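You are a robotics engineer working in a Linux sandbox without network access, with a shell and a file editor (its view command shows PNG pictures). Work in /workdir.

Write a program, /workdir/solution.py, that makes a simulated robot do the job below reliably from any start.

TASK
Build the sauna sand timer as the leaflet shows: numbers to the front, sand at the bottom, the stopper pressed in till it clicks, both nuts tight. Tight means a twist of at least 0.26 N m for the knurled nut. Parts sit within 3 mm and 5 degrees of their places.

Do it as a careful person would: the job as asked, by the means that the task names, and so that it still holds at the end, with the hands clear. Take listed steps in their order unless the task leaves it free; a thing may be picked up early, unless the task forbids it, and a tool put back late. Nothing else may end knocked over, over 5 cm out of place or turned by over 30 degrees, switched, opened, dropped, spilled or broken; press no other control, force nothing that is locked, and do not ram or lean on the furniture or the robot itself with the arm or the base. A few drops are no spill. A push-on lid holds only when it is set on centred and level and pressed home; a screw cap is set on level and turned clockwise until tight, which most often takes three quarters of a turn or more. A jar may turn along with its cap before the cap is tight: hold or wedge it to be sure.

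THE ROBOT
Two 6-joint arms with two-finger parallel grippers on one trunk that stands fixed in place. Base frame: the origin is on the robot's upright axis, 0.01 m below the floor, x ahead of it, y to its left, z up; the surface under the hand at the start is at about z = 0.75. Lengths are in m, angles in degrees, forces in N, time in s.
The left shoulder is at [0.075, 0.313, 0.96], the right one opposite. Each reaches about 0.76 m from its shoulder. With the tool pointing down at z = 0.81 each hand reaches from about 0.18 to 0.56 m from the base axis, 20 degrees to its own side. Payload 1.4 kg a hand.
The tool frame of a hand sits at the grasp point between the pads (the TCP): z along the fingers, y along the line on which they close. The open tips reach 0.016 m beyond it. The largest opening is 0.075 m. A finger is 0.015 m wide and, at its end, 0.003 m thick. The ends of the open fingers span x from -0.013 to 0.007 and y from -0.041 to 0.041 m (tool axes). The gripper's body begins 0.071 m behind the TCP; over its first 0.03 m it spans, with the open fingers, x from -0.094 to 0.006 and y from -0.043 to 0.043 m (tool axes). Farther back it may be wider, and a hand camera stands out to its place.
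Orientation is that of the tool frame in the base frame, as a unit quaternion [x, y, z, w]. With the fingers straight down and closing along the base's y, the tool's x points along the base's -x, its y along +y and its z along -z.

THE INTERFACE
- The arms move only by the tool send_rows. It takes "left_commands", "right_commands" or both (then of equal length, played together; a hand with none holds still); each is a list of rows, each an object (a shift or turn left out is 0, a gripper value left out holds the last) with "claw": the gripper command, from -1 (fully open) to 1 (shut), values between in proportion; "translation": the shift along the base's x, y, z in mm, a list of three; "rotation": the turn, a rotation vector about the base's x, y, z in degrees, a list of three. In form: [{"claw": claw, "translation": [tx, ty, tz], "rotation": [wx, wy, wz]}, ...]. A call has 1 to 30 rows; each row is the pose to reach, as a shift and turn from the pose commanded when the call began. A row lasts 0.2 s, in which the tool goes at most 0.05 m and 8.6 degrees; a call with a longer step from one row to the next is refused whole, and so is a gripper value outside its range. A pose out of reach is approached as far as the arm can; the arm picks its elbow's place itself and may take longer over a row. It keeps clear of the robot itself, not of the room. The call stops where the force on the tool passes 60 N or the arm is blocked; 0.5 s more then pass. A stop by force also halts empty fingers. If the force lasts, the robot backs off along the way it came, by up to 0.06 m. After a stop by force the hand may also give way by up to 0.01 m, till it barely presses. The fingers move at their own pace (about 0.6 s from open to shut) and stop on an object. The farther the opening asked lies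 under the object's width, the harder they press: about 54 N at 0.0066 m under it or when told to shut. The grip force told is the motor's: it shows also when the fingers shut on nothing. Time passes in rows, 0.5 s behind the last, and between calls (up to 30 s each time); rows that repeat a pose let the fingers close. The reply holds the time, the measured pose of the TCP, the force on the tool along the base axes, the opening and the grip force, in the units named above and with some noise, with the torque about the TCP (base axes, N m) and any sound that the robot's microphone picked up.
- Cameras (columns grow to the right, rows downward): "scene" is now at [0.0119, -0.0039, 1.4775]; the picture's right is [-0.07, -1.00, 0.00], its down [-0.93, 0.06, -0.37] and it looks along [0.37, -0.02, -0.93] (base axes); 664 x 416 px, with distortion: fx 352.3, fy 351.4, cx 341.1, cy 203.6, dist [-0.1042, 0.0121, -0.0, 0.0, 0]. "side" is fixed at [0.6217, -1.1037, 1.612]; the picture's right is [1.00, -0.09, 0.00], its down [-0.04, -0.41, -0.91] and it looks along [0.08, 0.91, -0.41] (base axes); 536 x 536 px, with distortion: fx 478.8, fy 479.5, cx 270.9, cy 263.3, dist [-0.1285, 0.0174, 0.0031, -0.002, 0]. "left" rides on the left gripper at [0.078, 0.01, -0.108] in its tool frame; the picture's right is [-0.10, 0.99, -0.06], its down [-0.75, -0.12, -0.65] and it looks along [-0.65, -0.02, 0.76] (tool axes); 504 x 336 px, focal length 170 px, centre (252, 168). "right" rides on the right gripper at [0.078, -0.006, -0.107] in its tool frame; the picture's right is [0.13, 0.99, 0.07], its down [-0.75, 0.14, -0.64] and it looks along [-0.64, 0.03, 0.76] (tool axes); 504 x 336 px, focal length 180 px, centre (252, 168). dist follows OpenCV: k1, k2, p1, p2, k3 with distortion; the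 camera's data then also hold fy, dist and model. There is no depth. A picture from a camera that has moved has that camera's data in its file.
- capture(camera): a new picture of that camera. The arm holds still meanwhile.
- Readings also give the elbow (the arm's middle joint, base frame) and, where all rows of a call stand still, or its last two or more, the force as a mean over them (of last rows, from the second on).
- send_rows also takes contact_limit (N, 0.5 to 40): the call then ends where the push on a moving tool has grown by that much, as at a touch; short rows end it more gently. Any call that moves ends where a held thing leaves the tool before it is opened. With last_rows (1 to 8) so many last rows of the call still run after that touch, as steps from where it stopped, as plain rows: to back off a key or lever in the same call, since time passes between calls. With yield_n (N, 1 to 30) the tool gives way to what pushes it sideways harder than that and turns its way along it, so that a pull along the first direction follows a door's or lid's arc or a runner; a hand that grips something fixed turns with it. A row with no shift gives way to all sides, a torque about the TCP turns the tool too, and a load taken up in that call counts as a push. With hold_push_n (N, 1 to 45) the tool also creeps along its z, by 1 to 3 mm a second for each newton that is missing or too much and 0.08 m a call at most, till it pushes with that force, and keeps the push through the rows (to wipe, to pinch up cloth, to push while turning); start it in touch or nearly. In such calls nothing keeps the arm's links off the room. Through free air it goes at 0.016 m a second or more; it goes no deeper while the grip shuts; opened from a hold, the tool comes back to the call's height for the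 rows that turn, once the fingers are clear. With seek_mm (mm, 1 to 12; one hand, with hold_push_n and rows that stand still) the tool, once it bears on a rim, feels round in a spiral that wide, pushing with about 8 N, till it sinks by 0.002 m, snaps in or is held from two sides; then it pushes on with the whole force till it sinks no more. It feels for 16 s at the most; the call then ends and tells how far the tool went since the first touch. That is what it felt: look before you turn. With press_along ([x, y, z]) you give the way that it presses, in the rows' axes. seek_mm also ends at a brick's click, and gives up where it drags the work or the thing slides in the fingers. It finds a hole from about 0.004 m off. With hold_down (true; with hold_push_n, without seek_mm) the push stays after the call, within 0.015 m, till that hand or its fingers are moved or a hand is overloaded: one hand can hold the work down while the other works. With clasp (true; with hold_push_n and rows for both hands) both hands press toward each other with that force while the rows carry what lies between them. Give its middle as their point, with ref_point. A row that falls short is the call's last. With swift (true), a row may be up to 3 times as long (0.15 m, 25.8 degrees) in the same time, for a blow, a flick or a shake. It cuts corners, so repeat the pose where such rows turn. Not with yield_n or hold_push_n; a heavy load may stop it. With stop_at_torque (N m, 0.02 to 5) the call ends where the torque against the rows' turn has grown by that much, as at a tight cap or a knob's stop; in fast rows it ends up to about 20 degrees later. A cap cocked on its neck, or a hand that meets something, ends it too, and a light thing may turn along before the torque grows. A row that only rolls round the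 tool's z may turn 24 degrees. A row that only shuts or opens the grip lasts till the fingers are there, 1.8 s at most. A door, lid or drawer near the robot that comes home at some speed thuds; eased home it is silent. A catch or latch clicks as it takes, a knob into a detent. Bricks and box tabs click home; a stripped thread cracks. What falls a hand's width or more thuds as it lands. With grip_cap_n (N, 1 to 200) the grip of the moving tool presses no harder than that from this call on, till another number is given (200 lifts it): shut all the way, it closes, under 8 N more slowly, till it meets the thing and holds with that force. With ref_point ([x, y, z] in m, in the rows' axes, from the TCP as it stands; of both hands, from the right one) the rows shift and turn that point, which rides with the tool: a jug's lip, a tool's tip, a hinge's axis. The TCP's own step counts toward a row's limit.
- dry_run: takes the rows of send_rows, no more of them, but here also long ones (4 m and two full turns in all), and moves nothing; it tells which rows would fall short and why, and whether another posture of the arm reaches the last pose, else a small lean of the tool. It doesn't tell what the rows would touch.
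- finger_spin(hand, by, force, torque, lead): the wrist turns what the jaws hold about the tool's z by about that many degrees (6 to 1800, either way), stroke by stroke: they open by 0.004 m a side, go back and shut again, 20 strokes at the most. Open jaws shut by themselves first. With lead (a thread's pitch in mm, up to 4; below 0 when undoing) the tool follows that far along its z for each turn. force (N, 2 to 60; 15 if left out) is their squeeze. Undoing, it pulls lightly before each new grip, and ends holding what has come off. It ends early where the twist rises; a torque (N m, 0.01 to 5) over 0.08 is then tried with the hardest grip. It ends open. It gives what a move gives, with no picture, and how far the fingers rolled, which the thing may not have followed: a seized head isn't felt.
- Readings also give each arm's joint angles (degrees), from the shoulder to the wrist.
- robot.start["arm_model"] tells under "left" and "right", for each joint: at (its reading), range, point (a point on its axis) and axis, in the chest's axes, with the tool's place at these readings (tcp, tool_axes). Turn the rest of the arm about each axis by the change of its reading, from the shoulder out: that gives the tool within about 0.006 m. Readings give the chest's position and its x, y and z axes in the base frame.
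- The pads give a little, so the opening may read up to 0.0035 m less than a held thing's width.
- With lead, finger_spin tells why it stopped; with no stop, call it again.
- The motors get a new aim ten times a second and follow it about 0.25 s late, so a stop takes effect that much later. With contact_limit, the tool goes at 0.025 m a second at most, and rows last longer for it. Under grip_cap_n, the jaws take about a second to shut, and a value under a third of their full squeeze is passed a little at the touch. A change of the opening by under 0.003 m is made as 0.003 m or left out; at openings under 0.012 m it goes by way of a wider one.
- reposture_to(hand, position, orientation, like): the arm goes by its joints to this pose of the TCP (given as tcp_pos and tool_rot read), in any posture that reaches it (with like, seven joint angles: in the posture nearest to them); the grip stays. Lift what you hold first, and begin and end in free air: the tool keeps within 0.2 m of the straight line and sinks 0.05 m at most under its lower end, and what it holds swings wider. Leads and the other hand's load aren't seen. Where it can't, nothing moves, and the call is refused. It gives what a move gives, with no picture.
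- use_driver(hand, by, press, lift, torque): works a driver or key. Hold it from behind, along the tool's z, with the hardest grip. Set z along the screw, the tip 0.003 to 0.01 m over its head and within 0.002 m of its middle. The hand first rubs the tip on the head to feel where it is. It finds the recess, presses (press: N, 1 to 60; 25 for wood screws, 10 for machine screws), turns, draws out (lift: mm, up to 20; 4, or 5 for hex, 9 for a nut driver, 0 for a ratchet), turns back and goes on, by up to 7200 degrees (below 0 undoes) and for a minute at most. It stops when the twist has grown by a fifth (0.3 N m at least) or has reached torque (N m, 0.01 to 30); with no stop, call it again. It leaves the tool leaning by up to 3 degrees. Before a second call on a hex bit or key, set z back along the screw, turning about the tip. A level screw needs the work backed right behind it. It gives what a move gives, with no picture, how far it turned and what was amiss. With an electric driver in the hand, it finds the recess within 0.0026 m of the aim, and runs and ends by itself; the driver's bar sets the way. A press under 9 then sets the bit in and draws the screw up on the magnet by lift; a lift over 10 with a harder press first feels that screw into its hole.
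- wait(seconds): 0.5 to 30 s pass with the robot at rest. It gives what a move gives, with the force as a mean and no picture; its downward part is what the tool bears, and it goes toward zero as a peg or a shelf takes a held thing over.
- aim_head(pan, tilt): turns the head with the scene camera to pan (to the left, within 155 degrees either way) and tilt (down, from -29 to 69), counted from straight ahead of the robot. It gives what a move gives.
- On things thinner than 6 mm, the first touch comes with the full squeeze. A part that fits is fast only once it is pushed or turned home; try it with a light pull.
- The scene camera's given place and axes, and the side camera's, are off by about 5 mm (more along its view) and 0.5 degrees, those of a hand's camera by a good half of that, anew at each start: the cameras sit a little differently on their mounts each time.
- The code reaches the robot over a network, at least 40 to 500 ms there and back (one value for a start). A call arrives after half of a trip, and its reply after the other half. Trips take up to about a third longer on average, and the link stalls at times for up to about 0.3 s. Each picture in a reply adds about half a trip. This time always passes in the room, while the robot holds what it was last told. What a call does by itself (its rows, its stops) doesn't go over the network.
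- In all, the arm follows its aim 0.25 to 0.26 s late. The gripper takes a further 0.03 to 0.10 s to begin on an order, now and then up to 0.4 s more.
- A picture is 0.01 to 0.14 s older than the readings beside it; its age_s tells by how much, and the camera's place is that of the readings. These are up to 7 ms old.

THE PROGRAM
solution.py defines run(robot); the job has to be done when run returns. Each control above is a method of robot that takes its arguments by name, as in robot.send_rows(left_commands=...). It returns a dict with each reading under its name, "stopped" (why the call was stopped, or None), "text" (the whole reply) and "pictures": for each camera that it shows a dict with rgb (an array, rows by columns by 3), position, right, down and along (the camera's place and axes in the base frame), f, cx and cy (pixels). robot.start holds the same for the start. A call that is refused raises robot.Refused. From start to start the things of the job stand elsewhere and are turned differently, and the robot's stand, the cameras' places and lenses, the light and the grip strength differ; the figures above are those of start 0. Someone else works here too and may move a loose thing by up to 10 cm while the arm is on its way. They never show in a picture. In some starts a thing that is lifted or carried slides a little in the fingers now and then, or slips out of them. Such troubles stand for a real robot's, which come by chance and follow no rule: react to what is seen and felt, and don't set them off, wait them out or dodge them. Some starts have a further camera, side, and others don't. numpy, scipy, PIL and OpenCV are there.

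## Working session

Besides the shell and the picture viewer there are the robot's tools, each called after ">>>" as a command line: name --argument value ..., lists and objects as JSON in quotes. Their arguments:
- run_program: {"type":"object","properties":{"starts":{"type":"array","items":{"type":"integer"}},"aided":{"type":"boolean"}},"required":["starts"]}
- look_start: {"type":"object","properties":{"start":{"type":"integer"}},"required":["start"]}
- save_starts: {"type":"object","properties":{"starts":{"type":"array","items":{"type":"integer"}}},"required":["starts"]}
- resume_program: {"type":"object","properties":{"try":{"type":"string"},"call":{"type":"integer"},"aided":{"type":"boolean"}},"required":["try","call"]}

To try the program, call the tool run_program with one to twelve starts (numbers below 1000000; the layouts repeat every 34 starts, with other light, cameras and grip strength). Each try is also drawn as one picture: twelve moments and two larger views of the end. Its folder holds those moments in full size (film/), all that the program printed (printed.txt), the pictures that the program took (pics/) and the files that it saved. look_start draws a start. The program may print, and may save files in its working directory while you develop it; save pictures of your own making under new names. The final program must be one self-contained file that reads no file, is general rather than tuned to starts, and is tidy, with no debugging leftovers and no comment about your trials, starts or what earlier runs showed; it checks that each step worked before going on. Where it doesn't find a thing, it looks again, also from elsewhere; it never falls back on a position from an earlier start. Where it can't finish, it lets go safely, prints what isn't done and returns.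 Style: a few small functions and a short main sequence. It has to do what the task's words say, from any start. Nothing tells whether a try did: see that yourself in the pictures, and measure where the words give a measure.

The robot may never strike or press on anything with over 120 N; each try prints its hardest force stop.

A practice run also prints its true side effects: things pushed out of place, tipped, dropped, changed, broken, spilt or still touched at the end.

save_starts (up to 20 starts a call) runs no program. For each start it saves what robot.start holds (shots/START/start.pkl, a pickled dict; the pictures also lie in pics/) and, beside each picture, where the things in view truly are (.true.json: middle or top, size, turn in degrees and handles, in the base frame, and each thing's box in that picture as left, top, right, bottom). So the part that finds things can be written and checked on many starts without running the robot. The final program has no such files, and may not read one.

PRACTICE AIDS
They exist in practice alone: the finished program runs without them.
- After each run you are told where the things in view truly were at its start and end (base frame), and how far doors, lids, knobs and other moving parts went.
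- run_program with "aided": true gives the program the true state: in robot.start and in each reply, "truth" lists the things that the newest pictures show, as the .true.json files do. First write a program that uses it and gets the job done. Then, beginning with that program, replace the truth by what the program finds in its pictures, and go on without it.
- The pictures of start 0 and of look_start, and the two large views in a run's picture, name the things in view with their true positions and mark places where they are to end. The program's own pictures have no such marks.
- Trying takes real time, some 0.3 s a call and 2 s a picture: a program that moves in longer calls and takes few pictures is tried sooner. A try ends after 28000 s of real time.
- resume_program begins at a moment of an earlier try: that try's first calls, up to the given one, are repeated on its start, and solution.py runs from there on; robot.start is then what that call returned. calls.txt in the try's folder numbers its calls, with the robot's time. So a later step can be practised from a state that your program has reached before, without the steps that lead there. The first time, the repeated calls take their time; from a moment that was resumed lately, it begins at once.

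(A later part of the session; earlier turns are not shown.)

>>> run_program --starts '[309,310,311,312,313,314,315,316,317,318,319,320]'

```text
start 309: the program ran to its end; ended at 2403 s after 958 calls; force stops 0; side effects: none; picture: runs/077_start309/film.png
truly, at the start (base frame, m): minute scale middle [0.596, 0.372, 0.811], turned 86.0 degrees; sand glass middle [0.591, 0.27, 0.815], turned 57.0 degrees; spindle middle [0.476, 0.381, 0.806], turned 88.0 degrees; spindle middle [0.443, 0.274, 0.806], turned 76.0 degrees; timer crossbar middle [0.566, -0.107, 0.774], turned -57.0 degrees; timer washer middle [0.483, -0.122, 0.769], turned 92.0 degrees; timer washer middle [0.479, -0.189, 0.769], turned 62.0 degrees; rubber stopper middle [0.456, -0.002, 0.77], turned -92.0 degrees; knurled nut middle [0.414, -0.134, 0.768], turned -28.0 degrees; knurled nut middle [0.397, -0.17, 0.768], turned 163.0 degrees
truly, at the end (base frame, m): minute scale middle [0.546, 0.097, 0.816], turned -93.0 degrees; sand glass middle [0.524, 0.099, 0.821], turned 66.0 degrees; spindle middle [0.528, 0.15, 0.825], turned 68.0 degrees; spindle middle [0.521, 0.046, 0.825], turned 38.0 degrees; timer crossbar middle [0.525, 0.098, 0.877], turned -94.0 degrees; timer washer middle [0.521, 0.046, 0.886], turned 102.0 degrees; timer washer middle [0.528, 0.15, 0.886], turned 51.0 degrees; rubber stopper middle [0.525, 0.098, 0.887], turned -140.0 degrees; knurled nut middle [0.528, 0.15, 0.896], turned 156.0 degrees; knurled nut middle [0.521, 0.046, 0.896], turned -65.0 degrees
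Crossbar: the right hand is held back.
Nut 1 is tight, with a twist of 0.42 N m.
Nut 2 is tight, with a twist of 0.39 N m.
The sand timer is built.

start 310: the program ran to its end; ended at 1972 s after 933 calls; force stops 0; side effects: none; picture: runs/077_start310/film.png
truly, at the start (base frame, m): minute scale middle [0.555, 0.31, 0.801], turned 97.0 degrees; sand glass middle [0.585, 0.211, 0.807], turned 78.0 degrees; spindle middle [0.442, 0.277, 0.798], turned 61.0 degrees; spindle middle [0.459, 0.183, 0.798], turned -165.0 degrees; timer crossbar middle [0.6, -0.211, 0.766], turned 93.0 degrees; timer washer middle [0.531, -0.192, 0.761], turned 123.0 degrees; timer washer middle [0.536, -0.256, 0.761], turned 92.0 degrees; rubber stopper middle [0.496, -0.068, 0.763], turned -61.0 degrees; knurled nut middle [0.465, -0.183, 0.76], turned -34.0 degrees; knurled nut middle [0.49, -0.271, 0.76], turned 74.0 degrees
truly, at the end (base frame, m): minute scale middle [0.564, 0.033, 0.808], turned -85.0 degrees; sand glass middle [0.542, 0.031, 0.813], turned 96.0 degrees; spindle middle [0.54, 0.083, 0.817], turned 59.0 degrees; spindle middle [0.546, -0.02, 0.817], turned -172.0 degrees; timer crossbar middle [0.543, 0.031, 0.869], turned -86.0 degrees; timer washer middle [0.546, -0.02, 0.878], turned 137.0 degrees; timer washer middle [0.54, 0.083, 0.878], turned 123.0 degrees; rubber stopper middle [0.543, 0.031, 0.879], turned -48.0 degrees; knurled nut middle [0.54, 0.083, 0.888], turned 78.0 degrees; knurled nut middle [0.546, -0.02, 0.888], turned -152.0 degrees
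Crossbar: stopped in row 8 (right hand): the held thing left the tool; the commanded pose is now the measured one.
Nut 1: stopped in row 6 (right hand): the held thing left the tool; the commanded pose is now the measured one.
Nut 1 is tight, with a twist of 0.54 N m.
Nut 2 is tight, with a twist of 0.45 N m.
The sand timer is built.

start 311: the program ran to its end; ended at 1858 s after 868 calls; force stops 0; side effects: none; picture: runs/077_start311/film.png
truly, at the start (base frame, m): minute scale middle [0.58, 0.311, 0.815], turned 92.0 degrees; sand glass middle [0.583, 0.205, 0.82], turned -49.0 degrees; spindle middle [0.444, 0.297, 0.81], turned -104.0 degrees; spindle middle [0.462, 0.174, 0.81], turned -155.0 degrees; timer crossbar middle [0.607, -0.2, 0.775], turned 145.0 degrees; timer washer middle [0.51, -0.216, 0.772], turned 82.0 degrees; timer washer middle [0.512, -0.284, 0.772], turned -80.0 degrees; rubber stopper middle [0.461, -0.068, 0.773], turned -64.0 degrees; knurled nut middle [0.457, -0.214, 0.77], turned 128.0 degrees; knurled nut middle [0.46, -0.279, 0.77], turned 32.0 degrees
truly, at the end (base frame, m): minute scale middle [0.553, 0.02, 0.821], turned -88.0 degrees; sand glass middle [0.531, 0.019, 0.826], turned -51.0 degrees; spindle middle [0.53, 0.073, 0.829], turned -133.0 degrees; spindle middle [0.533, -0.036, 0.829], turned -170.0 degrees; timer crossbar middle [0.532, 0.018, 0.885], turned -89.0 degrees; timer washer middle [0.533, -0.035, 0.894], turned 98.0 degrees; timer washer middle [0.53, 0.073, 0.894], turned -20.0 degrees; rubber stopper middle [0.532, 0.018, 0.895], turned -80.0 degrees; knurled nut middle [0.533, -0.035, 0.905], turned -179.0 degrees; knurled nut middle [0.53, 0.073, 0.905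], turned 86.0 degrees
Nut 1 is tight, with a twist of 0.51 N m.
Nut 2 is tight, with a twist of 0.66 N m.
The sand timer is built.

start 312: the program ran to its end; ended at 938 s after 245 calls; force stops 0; side effects: none; picture: runs/077_start312/film.png
truly, at the start (base frame, m): minute scale middle [0.544, 0.273, 0.807], turned 99.0 degrees; sand glass middle [0.584, 0.154, 0.814], turned 118.0 degrees; spindle middle [0.451, 0.232, 0.804], turned 66.0 degrees; spindle middle [0.479, 0.116, 0.804], turned 63.0 degrees; timer crossbar middle [0.645, -0.241, 0.772], turned 116.0 degrees; timer washer middle [0.572, -0.254, 0.767], turned 90.0 degrees; timer washer middle [0.584, -0.32, 0.767], turned 93.0 degrees; rubber stopper middle [0.513, -0.213, 0.768], turned -174.0 degrees; knurled nut middle [0.505, -0.261, 0.766], turned -86.0 degrees; knurled nut middle [0.523, -0.312, 0.766], turned -79.0 degrees
truly, at the end (base frame, m): minute scale middle [0.544, 0.273, 0.807], turned 99.0 degrees; sand glass middle [0.584, 0.154, 0.814], turned 118.0 degrees; spindle middle [0.451, 0.232, 0.804], turned 66.0 degrees; spindle middle [0.479, 0.116, 0.804], turned 63.0 degrees; timer crossbar middle [0.645, -0.241, 0.772], turned 116.0 degrees; timer washer middle [0.572, -0.254, 0.767], turned 90.0 degrees; timer washer middle [0.584, -0.32, 0.767], turned 93.0 degrees; rubber stopper middle [0.513, -0.213, 0.768], turned -174.0 degrees; knurled nut middle [0.505, -0.261, 0.766], turned -86.0 degrees; knurled nut middle [0.523, -0.312, 0.766], turned -79.0 degrees
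Scale: the scale is no longer there.
Scale: the scale is no longer there.
Scale: the scale is no longer there.
Scale: the scale is no longer there.
Scale: the scale is no longer there.
Scale: the scale is no longer there.
Scale: the scale is no longer there.
Scale: the scale is no longer there.
Stopped: too much went wrong with the scale. Not done: scale, glass, spindle 1, spindle 2, crossbar, stopper, washer 1, washer 2, nut 1, nut 2

start 313: the program ran to its end; ended at 1999 s after 928 calls; force stops 0; side effects: none; picture: runs/077_start313/film.png
truly, at the start (base frame, m): minute scale middle [0.572, 0.265, 0.805], turned 88.0 degrees; sand glass middle [0.605, 0.154, 0.812], turned 78.0 degrees; spindle middle [0.46, 0.256, 0.802], turned 98.0 degrees; spindle middle [0.457, 0.141, 0.802], turned 142.0 degrees; timer crossbar middle [0.649, -0.25, 0.769], turned -39.0 degrees; timer washer middle [0.553, -0.263, 0.764], turned -77.0 degrees; timer washer middle [0.559, -0.33, 0.764], turned 108.0 degrees; rubber stopper middle [0.486, -0.201, 0.766], turned 95.0 degrees; knurled nut middle [0.472, -0.259, 0.763], turned -162.0 degrees; knurled nut middle [0.489, -0.349, 0.763], turned 177.0 degrees
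truly, at the end (base frame, m): minute scale middle [0.585, -0.029, 0.813], turned -84.0 degrees; sand glass middle [0.563, -0.031, 0.818], turned 81.0 degrees; spindle middle [0.558, 0.022, 0.822], turned 66.0 degrees; spindle middle [0.566, -0.085, 0.822], turned 116.0 degrees; timer crossbar middle [0.562, -0.031, 0.876], turned 94.0 degrees; timer washer middle [0.566, -0.085, 0.885], turned -60.0 degrees; timer washer middle [0.559, 0.022, 0.885], turned 149.0 degrees; rubber stopper middle [0.562, -0.031, 0.886], turned 94.0 degrees; knurled nut middle [0.558, 0.022, 0.896], turned 88.0 degrees; knurled nut middle [0.567, -0.085, 0.896], turned 92.0 degrees
Nut 1 is tight, with a twist of 0.41 N m.
Nut 2 is tight, with a twist of 0.46 N m.
The sand timer is built.

start 314: the program ran to its end; ended at 818 s after 355 calls; force stops 0; side effects: none; picture: runs/077_start314/film.png
truly, at the start (base frame, m): minute scale middle [0.53, 0.314, 0.809], turned 88.0 degrees; sand glass middle [0.526, 0.209, 0.814], turned -85.0 degrees; spindle middle [0.371, 0.3, 0.805], turned 34.0 degrees; spindle middle [0.401, 0.192, 0.805], turned -75.0 degrees; timer crossbar middle [0.506, -0.207, 0.771], turned 107.0 degrees; timer washer middle [0.428, -0.199, 0.767], turned 97.0 degrees; timer washer middle [0.427, -0.265, 0.767], turned 112.0 degrees; rubber stopper middle [0.406, -0.086, 0.768], turned -97.0 degrees; knurled nut middle [0.367, -0.179, 0.765], turned 13.0 degrees; knurled nut middle [0.327, -0.246, 0.765], turned -67.0 degrees; sand timer kit board middle [0.435, 0.03, 0.765], turned -92.0 degrees; timer base middle [0.466, 0.029, 0.827], turned -92.0 degrees; timer leaflet middle [0.741, 0.139, 0.878], turned -101.0 degrees
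truly, at the end (base frame, m): minute scale middle [0.486, 0.028, 0.815], turned -92.0 degrees; sand glass middle [0.464, 0.028, 0.82], turned -69.0 degrees; spindle middle [0.465, 0.082, 0.824], turned 1.0 degrees; spindle middle [0.463, -0.025, 0.824], turned -109.0 degrees; timer crossbar middle [0.579, -0.189, 0.764], turned 99.0 degrees; timer washer middle [0.428, -0.199, 0.767], turned 97.0 degrees; timer washer middle [0.427, -0.265, 0.767], turned 112.0 degrees; rubber stopper middle [0.406, -0.086, 0.768], turned -97.0 degrees; knurled nut middle [0.367, -0.179, 0.765], turned 13.0 degrees; knurled nut middle [0.327, -0.246, 0.765], turned -67.0 degrees
Crossbar: stopped in row 10 (right hand): the held thing left the tool; the commanded pose is now the measured one.
Crossbar: stopped in row 6 (right hand): the held thing left the tool; the commanded pose is now the measured one.
Crossbar: no hand can take the crossbar to its place.
Crossbar: no hand can take the crossbar to its place.
Crossbar: no hand can take the crossbar to its place.
Crossbar: no hand can take the crossbar to its place.
Crossbar: no hand can take the crossbar to its place.
Crossbar: no hand can take the crossbar to its place.
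Stopped: too much went wrong with the crossbar. Not done: crossbar, stopper, washer 1, washer 2, nut 1, nut 2, scale

start 315: the program ran to its end; ended at 1949 s after 935 calls; force stops 0; side effects: none; picture: runs/077_start315/film.png
truly, at the start (base frame, m): minute scale middle [0.556, 0.349, 0.812], turned 99.0 degrees; sand glass middle [0.572, 0.246, 0.816], turned -147.0 degrees; spindle middle [0.412, 0.338, 0.807], turned 20.0 degrees; spindle middle [0.443, 0.21, 0.807], turned -105.0 degrees; timer crossbar middle [0.649, -0.185, 0.774], turned -101.0 degrees; timer washer middle [0.552, -0.171, 0.769], turned -74.0 degrees; timer washer middle [0.564, -0.236, 0.769], turned -86.0 degrees; rubber stopper middle [0.507, -0.102, 0.77], turned 179.0 degrees; knurled nut middle [0.475, -0.154, 0.768], turned -72.0 degrees; knurled nut middle [0.473, -0.254, 0.768], turned -176.0 degrees
truly, at the end (base frame, m): minute scale middle [0.565, 0.062, 0.817], turned -81.0 degrees; sand glass middle [0.545, 0.058, 0.822], turned -149.0 degrees; spindle middle [0.536, 0.111, 0.826], turned -9.0 degrees; spindle middle [0.553, 0.006, 0.826], turned -131.0 degrees; timer crossbar middle [0.544, 0.058, 0.88], turned -81.0 degrees; timer washer middle [0.553, 0.005, 0.889], turned -69.0 degrees; timer washer middle [0.537, 0.111, 0.888], turned -105.0 degrees; rubber stopper middle [0.544, 0.058, 0.89], turned -139.0 degrees; knurled nut middle [0.537, 0.111, 0.899], turned 6.0 degrees; knurled nut middle [0.553, 0.006, 0.899], turned -87.0 degrees
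Nut 1 is tight, with a twist of 0.41 N m.
Nut 2 is tight, with a twist of 0.39 N m.
The sand timer is built.

start 316: the program ran to its end; ended at 1765 s after 852 calls; force stops 0; side effects: none; picture: runs/077_start316/film.png
truly, at the start (base frame, m): minute scale middle [0.573, 0.302, 0.808], turned 86.0 degrees; sand glass middle [0.564, 0.195, 0.813], turned 68.0 degrees; spindle middle [0.425, 0.277, 0.803], turned -21.0 degrees; spindle middle [0.423, 0.228, 0.803], turned -152.0 degrees; timer crossbar middle [0.539, -0.246, 0.769], turned 122.0 degrees; timer washer middle [0.446, -0.215, 0.764], turned -73.0 degrees; timer washer middle [0.441, -0.286, 0.764], turned 71.0 degrees; rubber stopper middle [0.396, -0.142, 0.766], turned 118.0 degrees; knurled nut middle [0.346, -0.205, 0.763], turned -3.0 degrees; knurled nut middle [0.35, -0.27, 0.763], turned 121.0 degrees
truly, at the end (base frame, m): minute scale middle [0.515, 0.014, 0.814], turned -95.0 degrees; sand glass middle [0.492, 0.015, 0.819], turned 69.0 degrees; spindle middle [0.497, 0.069, 0.823], turned -54.0 degrees; spindle middle [0.488, -0.039, 0.823], turned -179.0 degrees; timer crossbar middle [0.493, 0.015, 0.878], turned -95.0 degrees; timer washer middle [0.488, -0.039, 0.887], turned -39.0 degrees; timer washer middle [0.497, 0.07, 0.887], turned 56.0 degrees; rubber stopper middle [0.493, 0.015, 0.889], turned 157.0 degrees; knurled nut middle [0.497, 0.07, 0.898], turned 1.0 degrees; knurled nut middle [0.488, -0.039, 0.898], turned 81.0 degrees
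Stopper: stopped in row 10 (left hand): the held thing left the tool; the commanded pose is now the measured one.
Stopper: the stopper is no longer there.
Washer 2: the fingers missed the washer 2.
Nut 1: the right hand is held back.
Nut 1 is tight, with a twist of 0.39 N m.
Nut 2 is tight, with a twist of 0.67 N m.
The sand timer is built.

start 317: the program ran to its end; ended at 1662 s after 798 calls; force stops 0; side effects: none; picture: runs/077_start317/film.png
truly, at the start (base frame, m): minute scale middle [0.536, 0.281, 0.81], turned 87.0 degrees; sand glass middle [0.53, 0.176, 0.815], turned -151.0 degrees; spindle middle [0.387, 0.28, 0.805], turned 169.0 degrees; spindle middle [0.419, 0.166, 0.805], turned 9.0 degrees; timer crossbar middle [0.502, -0.228, 0.771], turned -105.0 degrees; timer washer middle [0.422, -0.23, 0.767], turned -121.0 degrees; timer washer middle [0.416, -0.298, 0.767], turned 96.0 degrees; rubber stopper middle [0.375, -0.151, 0.768], turned -167.0 degrees; knurled nut middle [0.339, -0.238, 0.766], turned -57.0 degrees; knurled nut middle [0.343, -0.309, 0.766], turned -68.0 degrees; timer base middle [0.465, -0.003, 0.827], turned -93.0 degrees; sand timer kit board middle [0.433, -0.001, 0.766], turned -93.0 degrees
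truly, at the end (base frame, m): minute scale middle [0.484, -0.003, 0.816], turned -94.0 degrees; sand glass middle [0.462, -0.002, 0.82], turned -138.0 degrees; spindle middle [0.466, 0.051, 0.824], turned 151.0 degrees; spindle middle [0.459, -0.056, 0.824], turned -4.0 degrees; timer crossbar middle [0.463, -0.003, 0.879], turned -94.0 degrees; timer washer middle [0.459, -0.056, 0.887], turned -96.0 degrees; timer washer middle [0.466, 0.051, 0.887], turned 127.0 degrees; rubber stopper middle [0.463, -0.003, 0.889], turned -155.0 degrees; knurled nut middle [0.466, 0.051, 0.898], turned 3.0 degrees; knurled nut middle [0.459, -0.056, 0.898], turned 33.0 degrees
Nut 1 is tight, with a twist of 0.75 N m.
Nut 2 is tight, with a twist of 0.54 N m.
The sand timer is built.

start 318: the program ran to its end; ended at 2069 s after 1006 calls; force stops 0; side effects: none; picture: runs/077_start318/film.png
truly, at the start (base frame, m): minute scale middle [0.554, 0.362, 0.811], turned 99.0 degrees; sand glass middle [0.571, 0.255, 0.816], turned 73.0 degrees; spindle middle [0.398, 0.344, 0.806], turned -130.0 degrees; spindle middle [0.437, 0.215, 0.806], turned -127.0 degrees; timer crossbar middle [0.634, -0.138, 0.772], turned 102.0 degrees; timer washer middle [0.552, -0.175, 0.768], turned 119.0 degrees; timer washer middle [0.565, -0.243, 0.768], turned 98.0 degrees; rubber stopper middle [0.516, -0.108, 0.769], turned -38.0 degrees; knurled nut middle [0.458, -0.159, 0.766], turned -44.0 degrees; knurled nut middle [0.469, -0.244, 0.766], turned -160.0 degrees
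truly, at the end (base frame, m): minute scale middle [0.566, 0.066, 0.817], turned -81.0 degrees; sand glass middle [0.543, 0.062, 0.822], turned 87.0 degrees; spindle middle [0.534, 0.116, 0.826], turned -156.0 degrees; spindle middle [0.552, 0.009, 0.826], turned -147.0 degrees; timer crossbar middle [0.543, 0.063, 0.882], turned 99.0 degrees; timer washer middle [0.551, 0.008, 0.891], turned 118.0 degrees; timer washer middle [0.535, 0.116, 0.891], turned 117.0 degrees; rubber stopper middle [0.543, 0.063, 0.892], turned -22.0 degrees; knurled nut middle [0.552, 0.008, 0.902], turned -164.0 degrees; knurled nut middle [0.534, 0.116, 0.902], turned 130.0 degrees
Nut 1 is tight, with a twist of 0.49 N m.
Nut 2 is tight, with a twist of 0.44 N m.
The sand timer is built.

start 319: the program ran to its end; ended at 1977 s after 941 calls; force stops 0; side effects: none; picture: runs/077_start319/film.png
truly, at the start (base frame, m): minute scale middle [0.419, 0.431, 0.812], turned 105.0 degrees; sand glass middle [0.445, 0.327, 0.817], turned 48.0 degrees; spindle middle [0.291, 0.361, 0.807], turned 111.0 degrees; spindle middle [0.303, 0.314, 0.807], turned -12.0 degrees; timer crossbar middle [0.564, -0.065, 0.773], turned -31.0 degrees; timer washer middle [0.465, -0.099, 0.769], turned -88.0 degrees; timer washer middle [0.482, -0.165, 0.769], turned 105.0 degrees; rubber stopper middle [0.411, -0.029, 0.77], turned 50.0 degrees; knurled nut middle [0.388, -0.098, 0.768], turned 83.0 degrees; knurled nut middle [0.392, -0.211, 0.768], turned -77.0 degrees; timer base middle [0.438, 0.134, 0.83], turned -75.0 degrees; sand timer kit board middle [0.406, 0.126, 0.768], turned -75.0 degrees; timer leaflet middle [0.696, 0.172, 0.88], turned -76.0 degrees
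truly, at the end (base frame, m): minute scale middle [0.456, 0.139, 0.818], turned -76.0 degrees; sand glass middle [0.435, 0.134, 0.823], turned 59.0 degrees; spindle middle [0.421, 0.186, 0.827], turned 48.0 degrees; spindle middle [0.448, 0.081, 0.827], turned -100.0 degrees; timer crossbar middle [0.435, 0.133, 0.882], turned -76.0 degrees; timer washer middle [0.448, 0.08, 0.891], turned -77.0 degrees; timer washer middle [0.422, 0.187, 0.891], turned 139.0 degrees; rubber stopper middle [0.435, 0.133, 0.893], turned 77.0 degrees; knurled nut middle [0.422, 0.187, 0.902], turned -55.0 degrees; knurled nut middle [0.448, 0.081, 0.902], turned 149.0 degrees
Scale: the scale doesn't go in.
Nut 1 is tight, with a twist of 0.64 N m.
Nut 2 is tight, with a twist of 0.59 N m.
The sand timer is built.

start 320: the program ran to its end; ended at 2500 s after 1103 calls; force stops 0; side effects: none; picture: runs/077_start320/film.png
truly, at the start (base frame, m): minute scale middle [0.56, 0.23, 0.799], turned 97.0 degrees; sand glass middle [0.572, 0.127, 0.803], turned 10.0 degrees; spindle middle [0.447, 0.191, 0.794], turned 175.0 degrees; spindle middle [0.459, 0.108, 0.794], turned 69.0 degrees; timer crossbar middle [0.628, -0.262, 0.761], turned 68.0 degrees; timer washer middle [0.537, -0.285, 0.757], turned 92.0 degrees; timer washer middle [0.543, -0.349, 0.757], turned 83.0 degrees; rubber stopper middle [0.471, -0.162, 0.758], turned -17.0 degrees; knurled nut middle [0.464, -0.277, 0.755], turned 69.0 degrees; knurled nut middle [0.46, -0.369, 0.755], turned -79.0 degrees
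truly, at the end (base frame, m): minute scale middle [0.563, -0.053, 0.804], turned -83.0 degrees; sand glass middle [0.537, -0.056, 0.809], turned -14.0 degrees; spindle middle [0.53, -0.004, 0.813], turned 153.0 degrees; spindle middle [0.543, -0.108, 0.813], turned 43.0 degrees; timer crossbar middle [0.537, -0.057, 0.866], turned 97.0 degrees; timer washer middle [0.543, -0.349, 0.757], turned 83.0 degrees; rubber stopper middle [0.537, -0.057, 0.876], turned -15.0 degrees; knurled nut middle [0.464, -0.276, 0.755], turned 69.0 degrees; knurled nut middle [0.46, -0.369, 0.755], turned -79.0 degrees
Washer 1: the washer 1 is not in its place.
Washer 1: the washer 1 is nowhere to be seen.
Washer 1: no hand can take the washer 1 to its place.
Washer 1: no hand can take the washer 1 to its place.
Washer 1: no hand can take the washer 1 to its place.
Washer 1: no hand can take the washer 1 to its place.
Washer 1: no hand can take the washer 1 to its place.
Washer 1: no hand can take the washer 1 to its place.
Stopped: too much went wrong with the washer 1. Not done: washer 1, washer 2, nut 1, nut 2, scale
```

```bash
cd /workdir; ls dev | head -80; ls dev/src* -d | tail -3; for s in 312 314 320; do ls runs/077_start$s/pics | wc -l; done; head -60 runs/077_start312/calls.txt | cut -c1-200
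```

```text
a5.py
a5b.py
brief.sh
build.py
c.py
c2.py
c3.py
cal.py
cal2.py
cmp.py
d.py
dbg.py
e1.py
ed.py
endm.py
err.py
f.py
fing.py
fing2.py
g.py
gaps.py
geom.py
h.py
hand.py
jerr.py
jerr2.py
jl.py
jq.py
kin.py
kp.py
leans.py
lib.py
m1.py
m1c.py
m2.py
m3.py
m4.py
mk_held.py
mk_loc.py
mk_scale.py
mk_wash.py
mont.py
near.py
p1.py
p2.py
par.json
path.py
pnp.py
q.py
q1.py
reach.py
rect.py
s1.py
seq.py
sfm.py
show.py
sights.py
slim.py
strip.py
t1.py
t2.py
t3.py
t4.py
t5.py
t6.py
t7.py
t_al.py
t_all.py
t_b2.py
t_bar.py
t_batch.py
t_board.py
t_cal.py
t_cb.py
t_cb2.py
t_cb3.py
t_cb4.py
t_chain.py
t_conf.py
t_cover.py
118
188
514
1 3.0 s send_rows
2 5.5 s send_rows
3 7.1 s aim_head
4 7.5 s capture
5 13.5 s send_rows
6 14.0 s capture
7 17.3 s send_rows
8 17.7 s capture
9 21.4 s send_rows
10 21.9 s capture
11 26.4 s send_rows
12 26.9 s capture
13 30.2 s send_rows
14 30.6 s capture
15 34.4 s send_rows
16 34.8 s capture
17 39.2 s send_rows
18 43.1 s send_rows
19 44.6 s wait
20 45.0 s capture
21 50.5 s send_rows
22 51.9 s wait
23 52.3 s capture
24 54.1 s send_rows
25 56.9 s send_rows
26 61.3 s send_rows
27 62.8 s wait
28 63.2 s capture
29 69.4 s send_rows
30 70.8 s wait
31 71.2 s capture
32 76.2 s send_rows
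33 81.9 s send_rows
34 83.0 s send_rows
35 84.4 s wait
36 84.8 s capture
37 90.2 s send_rows
38 113.6 s send_rows
39 115.1 s wait
40 115.5 s capture
41 120.5 s send_rows
42 124.5 s send_rows
43 126.0 s wait
44 126.4 s capture
45 130.4 s send_rows
46 155.2 s send_rows
47 158.3 s send_rows
48 159.7 s wait
49 160.1 s capture
50 165.5 s send_rows
51 168.6 s send_rows
52 174.0 s send_rows
53 175.4 s wait
54 175.8 s capture
55 181.2 s send_rows
56 199.6 s send_rows
57 201.0 s wait
58 201.4 s capture
59 206.0 s send_rows
60 211.2 s send_rowsls: cannot access 'dev/src*': No such file or directory
```

```bash
cd /workdir; grep -n "^def \|^class \|^    def " solution.py | tr '\n' ';' | cut -c1-12000
```

```text
29:class Trouble(Exception):;35:def unit(v):;39:def pose(at=(0, 0, 0), axes=None):;47:def turn(axis, angle):;57:def inverse(T):;61:def carry(T, points):;65:def lifted(T, height):;69:def from_step(step):;73:def to_step(T):;77:def turn_between(A, B):;82:def between(A, B, share):;87:def eased(count):;92:def swung(T, point, angle):;97:def tool_pose(at, yaw, pitch):;111:def arm_root(hand):;115:def arm_frames(hand, q):;129:def corner_angle(a, b, opposite):;133:def joint_angles(hand, T):;154:class Shape:;157:    def __init__(self, spacing=2.0):;163:    def edges(self, starts, ends, faces, sharp=True, spacing=None):;176:    def solid(self, corners):;181:    def hull(self, corners, sharp=True, spacing=None):;193:    def box(self, length, width, low, high, at=(0, 0), spacing=None):;196:    def outline(self, corners, spacing=None):;200:    def turned(self, profile, at=(0, 0), sides=32, opaque=True):;216:    def gaps(self, points):;221:    def corners(self):;225:    def bounds(self):;231:    def middle(self):;235:    def filling(self):;244:    def cloud(self):;250:def beyond(planes,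 points):;254:def circle(radius, z, at=(0, 0), sides=32):;259:def oblong(length, width, z, at=(0, 0)):;275:def mirrored(half):;280:def board_shape():;292:def base_shape():;299:def scale_shape():;304:def ticks_shape():;310:def crossbar_shape():;320:def finger_shape(side):;334:def palm_shape():;339:def camera_shape():;343:def leaflet_shape():;378:def sample(image, uv):;386:class Picture:;389:    def __init__(self, camera, shot):;404:    def edge_directions(self):;413:    def project(self, points):;424:    def shows(self, uv, margin=3):;427:    def match(self, uv, normals, blur=0):;435:    def mat_edge(self, uv, normals, blur):;440:    def edges_across(self, uv, normals, reach, count=4):;456:    def line_across(self, uv, normals):;480:def doubt(across, up, tilt, yaw):;485:def adjoint(T):;493:def blocked(eye, points, planes):;503:def crowded(outline):;511:def without(outline, dropped):;515:class Model:;521:    def __init__(self):;536:    def size(self):;539:    def put(self, name, value, doubts, parent=None):;554:    def loosen(self, name, doubts):;558:    def unsettle(self, name, doubts):;564:    def turn_round(self, name, axis):;571:    def fade(self, name, kept, doubts):;579:    def read(self, hand, told, opening):;588:    def joint_errors(self, hand):;591:    def root_error(self, hand):;594:    def joints_for(self, hand, T):;599:    def hand_at(self, hand, joints):;604:    def frame(self, name):;628:    def where(self, name, seen_from=None):;631:    def hang(self, name, parent):;639:    def camera_frame(self, picture):;650:    def scale_of(self, name):;653:    def things(self):;656:    def hidden(self, eye, points, ignore=()):;667:    def outline(self, picture, name, T, most=400):;685:    def outlines(self, pictures, names):;697:    def ticks(self, pictures, least=5, clear=0.4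):;702:    def pixels(self, outline, directions):;716:    def shift(self, values, step):;721:    def evidence(self, outline, edges, blur):;738:    def fit(self, pictures, names, blurs=(2.0, 1.4, 1.0, 0.8, 0.7), step=None):;759:    def search(self, pictures, names, judge=Picture.match, blurs=(2.5, 1.5, 1.0, 0.7)):;781:    def copy(self):;784:    def adopt(self, other):;805:def kind(name):;809:def grid(half_x, half_y, step):;814:def off_board(model, points):;819:def shown(model, picture, name, points):;827:def edge_lengths(model, pictures, name):;836:def sighting(model, pictures, name):;842:def is_seen(model, pictures, name):;846:def is_gone(model, pictures, name):;850:def find_mat(model, picture):;861:def fitted(model, picture, names):;872:def align(model, picture, unsure=()):;888:def refit(model, pictures, name, doubts):;896:def closeness(tints, tint, spread):;900:def likeness(model, picture, name, level):;918:def resting_doubt(name):;924:def on_its_side(name):;928:def resting_poses(name):;935:def suitability(model, picture, like, name, T, shifts=np.zeros((1, 3)), blur=0.7):;950:def is_free(model, name, T):;957:def candidates(model, picture, like, name, rests, near, within):;972:def locate(model, pictures, name, near, within):;980:    def suits(T):;984:    def best_of(poses, count):;1016:def ease(model, hand, T):;1023:def trust(model, hand, T):;1029:def hand_pieces(opening):;1033:def bones(model, hand, T):;1039:def route(model, hand, T, height, back=0.0):;1041:    def drawn_back(at, distance):;1044:    def joints(at):;1048:    def raised(at):;1063:class Room:;1066:    def __init__(self, model, hand, ignore=()):;1076:    def add_hand(self, T, opening):;1082:    def over_ground(self, points):;1087:    def gap(self, T, opening, load=None):;1104:    def best_opening(self, T,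 width):;1113:    def way_to(self, T, load=None):;1155:def line(A, B, step):;1161:class Rig:;1164:    def __init__(self, robot):;1172:    def take_in(self, reply):;1180:    def call(self, control, **arguments):;1186:    def force(self, hand):;1189:    def twist(self, hand, name):;1194:    def leaning(self, hand, joints, tip, along=-UP):;1199:    def load(self, hand):;1203:    def picture(self, camera):;1210:    def look(self, *cameras, unsure=()):;1217:    def send(self, hand, aims, claw=None, **options):;1239:    def stay(self, hand):;1245:    def drive(self, hand, path, **options):;1249:    def reaches(self, hand, T, margin=1.5):;1254:    def follow(self, hand, poses, **options):;1259:    def guide(self, hand, poses, push, **options):;1265:    def command(self, hand):;1269:    def slide(self, hand, T, step=0.01):;1272:    def rise(self, hand, height):;1280:    def withdraw(self, hand, T, away):;1289:    def nudge(self, hand, shift):;1293:    def hop(self, hand, T):;1306:    def settle(self, hand, tip, goal, within, landing=0.0):;1324:    def travel(self, hand, T):;1331:    def park(self, *hands):;1337:    def open(self, hand, opening):;1341:    def shut(self, hand, squeeze):;1356:def find_board(rig):;1372:def calibrate(rig, hand):;1387:def survey(rig):;1456:def place_of(model, name, height=0.0):;1461:def rim_height(model, name):;1466:def is_in_place(model, name):;1472:def way_in(model, name):;1479:def way_down(at, short=0.0):;1483:def spins_of(name):;1488:def easiest(room, grips, way, width):;1492:    def comfort(grip):;1509:def is_lying(model, name):;1513:def holds_of(model, name):;1521:def grips_at(model, name, way):;1536:def placing_grips(model, name):;1542:def best_of_both(taking, leaving):;1548:def direct_grip(model, name):;1552:def is_pegged(model):;1556:def resting_spots(model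, name):;1580:def stopovers(model, name):;1590:def choose_grip(model, name):;1604:def best_spin(model, name, way):;1612:def choose_stopover(model, name, last_resort):;1622:def steepest_pose(model, point):;1634:def covering_pose(model, hand, point, works):;1648:def prodding_pose(model, way):;1670:def view_pose(model, hand, name, targets, along, works=()):;1698:def longest_stroke(model, name):;1729:def follow_shift(model, pictures, name, doubts):;1740:def confirm(rig, pictures, name, doubts):;1746:def on_mat(model, name):;1751:def bring_camera(rig, name, targets, along):;1760:def points_of(model, name):;1764:def come_close(rig, name, along):;1768:def second_view(rig, hand, name, targets, along, works):;1779:def hiding_places(model, name):;1791:def search_for(rig, name, overview):;1810:def take_stock(rig, wanted):;1823:def read_scale(rig):;1838:def squared_up(held, opening):;1845:def look_in_hand(rig, name, cameras):;1869:def clear_height(model, hand, T):;1875:def take(rig, name):;1880:    def goal(height):;1883:    def open_for(height):;1911:def cover(rig, hand, name, works):;1915:    def top():;1928:def watch(rig, name, poses):;1941:def lower(rig, name, goal, depth):;1960:def setback(rig, message):;1966:def slides_home(rig, name, spin):;1983:def start_thread(rig, name):;2000:def goes_in(rig, name, spin, offset):;2013:def feel_in(rig, name, spin, cameras):;2021:    def look_at(height):;2041:def let_go(rig, name):;2049:def set_down(rig, name, landing=7 * MM):;2068:def insert(rig, name, spin):;2090:def put_up_prop(rig):;2102:def mount(rig, name):;2133:def make_finger(rig, hand):;2139:def check_seat(rig, hand, name):;2148:def check_washer(rig, name):;2156:def press(rig, name):;2160:    def top():;2182:def run_down(rig, hand, name, stroke, limit):;2198:def wind_up(rig, hand, name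, friction):;2212:def tighten(rig, name):;2217:    def foot(height=0.0):;2250:def lean_of_scale(rig, *cameras):;2265:def prod_scale(rig, way, enough):;2269:    def goal(distance):;2287:def rock_back(rig):;2307:def straighten(rig, name):;2321:def faces_front(rig):;2326:def check_scale(rig, name):;2347:def back_off(rig):;2363:def fit(rig, name, finish):;2377:def parts_astray(rig):;2386:def leave(rig):;2397:def run(robot):;
```

```bash
cd /workdir; sed -n 788,1012p solution.py
```

```text
# ---------------------------------------------------------------- finding things in pictures

# Red over green, blue over green and brightness, as logarithms and against the mat: mean and spread.
COLOURS = {
    "scale": ((0.28, -0.3, 0.1), (0.16, 0.33, 0.6)),
    "glass": ((0.62, -0.3, -0.2), (0.18, 0.3, 0.5)),
    "spindle": ((0.35, -0.5, 0.1), (0.12, 0.3, 0.5)),
    "crossbar": ((0.45, -0.27, -0.3), (0.15, 0.2, 0.5)),
    "stopper": ((0.13, 0.02, -0.95), (0.1, 0.12, 0.45)),
    "washer": ((0.11, 0.0, 0.5), (0.07, 0.1, 0.45)),
    "nut": ((0.3, -0.85, 0.0), (0.12, 0.3, 0.5)),
}
# How well the outline of a part matches at the least where it really is.
CLEAR = {"scale": 0.4, "glass": 0.22, "spindle": 0.4, "crossbar": 0.45, "stopper": 0.5, "washer": 0.45,
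         "nut": 0.45, "base": 0.45}


def kind(name):
    return name.split()[0]


def grid(half_x, half_y, step):
    x, y = (np.arange(-(half // step), half // step + 1) * step for half in (half_x, half_y))
    return np.stack(np.meshgrid(x, y, [0.0]), -1).reshape(-1, 3)


def off_board(model, points):
    """How far points, given in the board's frame, lie beyond its rim."""
    return beyond(KIT["board"].bounds[[0, 1, 3, 4]], np.atleast_2d(points) / model.size)


def shown(model, picture, name, points):
    """The pixels of those points, given in a thing's frame, that the picture shows."""
    camera, points = model.camera_frame(picture)[0], carry(model.where(name), points)
    seen = carry(inverse(camera), points)
    uv = picture.project(seen)
    return uv[picture.shows(uv) & (seen[:, 2] > 0) & ~model.hidden(camera[:3, 3], points)]


def edge_lengths(model, pictures, name):
    """How much of a thing's outline the pictures bear out, and how much of it should show."""
    found = expected = 0
    for o in model.outlines(pictures, [name]):
        shares = 1 / np.exp(-0.5 * ((o.uv[:, None] - o.uv) ** 2).sum(2) / 1.5 ** 2).sum(1)
        found, expected = found + shares @ o.picture.match(o.uv, o.normals), expected + shares.sum()
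    return found, expected


def sighting(model, pictures, name):
    """How well a thing's edges show where it is thought to be; NaN if it is out of sight."""
    found, expected = edge_lengths(model, pictures, name)
    return found / expected if expected > 4 else np.nan


def is_seen(model, pictures, name):
    return sighting(model, pictures, name) > CLEAR[kind(name)]


def is_gone(model, pictures, name):
    return sighting(model, pictures, name) < min(0.6 * CLEAR[kind(name)], 0.24)


def find_mat(model, picture):
    """A camera's first fit, which may start far off: by the mat's colour, then by its edges."""
    rough, step = model.copy(), 0
    for blurs in ((14, 8, 4, 2), (6, 4, 2, 1.5), (4, 3, 2, 1.5)):
        step = step + rough.search([picture], ["mat"], Picture.mat_edge, blurs)
        rough.shift(model.values, step)
        rough.spread = rough.spread / 5
    names = [name for name in KIT if name in model.values]
    model.fit([picture], names, step=step + rough.search([picture], names))


def fitted(model, picture, names):
    """A copy of the model fitted to those things that are still there, and how well the board and base then show."""
    step, rough, trial = model.search([picture], names), model.copy(), model.copy()
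    rough.shift(model.values, step)
    there = [o.name for o in rough.outlines([picture], names) if picture.match(o.uv, o.normals, 1.0).mean() > 0.15]
    if there:
        trial.fit([picture], there, step=step)
    found, expected = np.sum([edge_lengths(trial, [picture], name) for name in ("board", "base")], 0)
    return (found + 30) / (expected + 40), trial


def align(model, picture, unsure=()):
    """Fits the model to all that the picture shows. If that goes badly, the hand may have strayed unusually far."""
    names = [name for name in KIT if name in model.values and name not in unsure]
    names += [name for name, (hand, _) in FINGERS.items() if hand == picture.camera]
    trials, loose = [fitted(model, picture, names)], model.copy()
    while picture.camera in HANDS and len(trials) < 3 and trials[-1][0] < 0.6:
        loose.loosen(picture.camera + " stray", 3 * len(trials) * STRAY)
        loose.loosen(picture.camera + " play", JOINT_PLAY)
        score, trial = fitted(loose, picture, names)
        trials.append((score - 0.06, trial))
    model.adopt(max(trials, key=score_of)[1])
    mat = shown(model, picture, "board", grid(0.32, 0.135, 0.015))
    if len(mat) > 50:
        model.mat_tint[picture.camera] = np.median(sample(picture.tint, mat), 0)


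def refit(model, pictures, name, doubts):
    """A copy of the model with a thing that may have shifted by so much fitted anew."""
    trial = model.copy()
    trial.unsettle(name, doubts)
    trial.fit(pictures, [name], step=trial.search(pictures, [name]))
    return trial


def closeness(tints, tint, spread):
    return np.exp(-0.5 * (((tints - tint) / np.float32(spread)) ** 2).sum(-1))


def likeness(model, picture, name, level):
    """Per pixel, from 0 to 1, how like the part's colour it is. The table and things above a level count less."""
    like = closeness(np.maximum(picture.tint - model.mat_tint[picture.camera], -1.1), *np.float32(COLOURS[kind(name)]))
    unexplained, board = np.ones_like(like), inverse(model.camera_frame(picture)[0]) @ model.where("board")
    ground = grid(0.5, 0.22, 0.01)
    mat, table = (shown(model, picture, "board", ground[side * off_board(model, ground) > 0]) for side in (-1, 1))
    if min(len(mat), len(table)) > 100:
        unexplained -= 0.85 * closeness(picture.tint, np.median(sample(picture.tint, table), 0), (0.1, 0.15, 0.3))
        cv2.fillConvexPoly(unexplained, cv2.convexHull(mat.round().astype(np.int32)), 1.0)
    for other in set(KIT) & set(model.values) - {name, "board"}:
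        T = model.where(other, "board")
        for corners in (carry(T, corners * model.size) for corners, _ in KIT[other].solids):
            seen = carry(board, corners)
            if seen[:, 2].min() > 0.03 and corners[:, 2].max() > level + 2 * MM:
                cv2.fillConvexPoly(unexplained, cv2.convexHull(picture.project(seen).round().astype(np.int32)), 0.3)
    return like * unexplained


def resting_doubt(name):
    """How far a part that rests on the board may be from a first guess."""
    ups_and_tilts = {"scale": (1, 2), "glass": (1, 0.5), "crossbar": (2, 3), "washer": (0.5, 0.5)}
    return doubt(3, *ups_and_tilts.get(kind(name), (0.1, 0.1)), 5)


def on_its_side(name):
    return pose((0, -KIT[name].middle[2], KIT[name].points[:, 1].max())) @ turn(0, -np.pi / 2)


def resting_poses(name):
    """The ways in which a part can rest on the mat: upright, and lying."""
    yaws = [turn(2, yaw * DEG) for yaw in range(-88, 272, 8)]
    count = {"washer": 0, "crossbar": 0, "spindle": 23, "scale": 23}.get(kind(name))
    return yaws[:23] if name in ("scale", "crossbar") else [np.eye(4)], [T @ on_its_side(name) for T in yaws[:count]]


def suitability(model, picture, like, name, T, shifts=np.zeros((1, 3)), blur=0.7):
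    """How well a part's colour, and its outline, suit the picture at a pose on the board with each of these shifts."""
    board = inverse(model.camera_frame(picture)[0]) @ model.where("board")
    T, moves, filling = board @ T, (shifts @ board[:3, :3].T)[:, None], KIT[name].filling
    filling = filling[np.random.default_rng(0).permutation(len(filling))[:20]]
    uv = picture.project(carry(T, filling * model.size) + moves)
    colours, edges = (sample(like, uv) * picture.shows(uv)).mean(1), np.zeros(len(shifts))
    kept = np.flatnonzero(colours > 0.2)
    outline = model.outline(picture, name, T, most=60) if len(kept) else None
    if outline and len(outline.uv) > 8:
        uv = picture.project(carry(T, outline.points * model.size) + moves[kept])
        edges[kept] = (picture.match(uv, outline.normals, blur) * picture.shows(uv)).mean(1)
    return colours / 2, edges


def is_free(model, name, T):
    """Whether the part, at a pose on the board, is clear of all the other things."""
    points = carry(T, KIT[name].cloud * model.size)
    return all(np.mean(KIT[other].gaps(carry(inverse(model.where(other, "board")), points) / model.size) < 0) < 0.25
               for other in set(KIT) & set(model.values) - {name})


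def candidates(model, picture, like, name, rests, near, within):
    """The poses on the board near a point that best suit the part's colour and outline, and the next free ones."""
    board = inverse(model.camera_frame(picture)[0]) @ model.where("board")
    tiles, shifts, found = grid(within + 0.016, within + 0.016, 0.032), grid(0.0165, 0.0165, 0.002), []
    for tile in tiles[np.linalg.norm(tiles, axis=1) < within + 0.022] + near:
        tile = tile - UP * BOARD_THICKNESS * MM * model.size * (off_board(model, tile) > 0)
        for rest in rests:
            uv = picture.project(carry(board, tile + shifts[::3] + carry(rest, KIT[name].filling.mean(0))))
            if (sample(like, uv) * picture.shows(uv) > 0.3).sum() > 3:
                scores = sum(suitability(model, picture, like, name, pose(tile) @ rest, shifts))
                found.append((scores.max(), pose(tile + shifts[scores.argmax()]) @ rest))
    found = [T for _, T in sorted(found, key=score_of, reverse=True)]
    return found[:6] + list(itertools.islice((T for T in found[6:] if is_free(model, name, T)), 3))


def locate(model, pictures, name, near, within):
    """Looks for a part within some distance of a point of the board, and says if it was found.

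    Several views can also tell that it has fallen over, or that something props it up.
    """
    views, anyhow = [(picture, likeness(model, picture, name, near[2])) for picture in pictures], len(pictures) > 1
    resting, propped, trials = [], [], []

    def suits(T):
        scores = sorted((suitability(model, *view, name, T, blur=1.5) for view in views), key=np.sum)
        return np.mean(scores[-2:], (0, 2))

    def best_of(poses, count):
        return sorted((T for T in poses if is_free(model, name, T)), key=lambda T: -suits(T).sum())[:count]

    for (picture, like), rests in itertools.product(views, resting_poses(name)[:1 + anyhow]):
        eye = (inverse(model.where("board")) @ model.camera_frame(picture)[0])[:3, 3]
        for T in candidates(model, picture, like, name, rests, near, within):
            ray = eye - carry(T, KIT[name].middle)
            resting.append(T)
            propped += best_of([pose(ray / ray[2] * height * MM) @ T for height in range(0, 21 * anyhow, 4)], 1)
    propped = best_of(propped, 6) + [model.values[name]] if anyhow else []
    for poses, doubts, liking in ((best_of(resting, 6), resting_doubt(name), 0.06), (propped, doubt(3, 3, 6, 6), 0)):
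        for T in poses:
            trial = model.copy()
            trial.put(name, T, np.zeros(6), "board")
            trial.unsettle(name, doubts)
            trial.fit(pictures, [name], (1.4, 1.0, 0.7), trial.search(pictures, [name]) if anyhow else None)
            if is_seen(trial, pictures, name) and is_free(trial, name, trial.values[name]):
                trials.append((sighting(trial, pictures, name) + suits(trial.values[name])[0] + liking, trial))
    if trials:
        model.adopt(max(trials, key=score_of)[1])
    return bool(trials)


# ---------------------------------------------------------------- reach and room

ARM_RADIUS = 0.05
HANDS_APART = 0.03
OFF_CHEST = 0.35
SAG = 0.006
```

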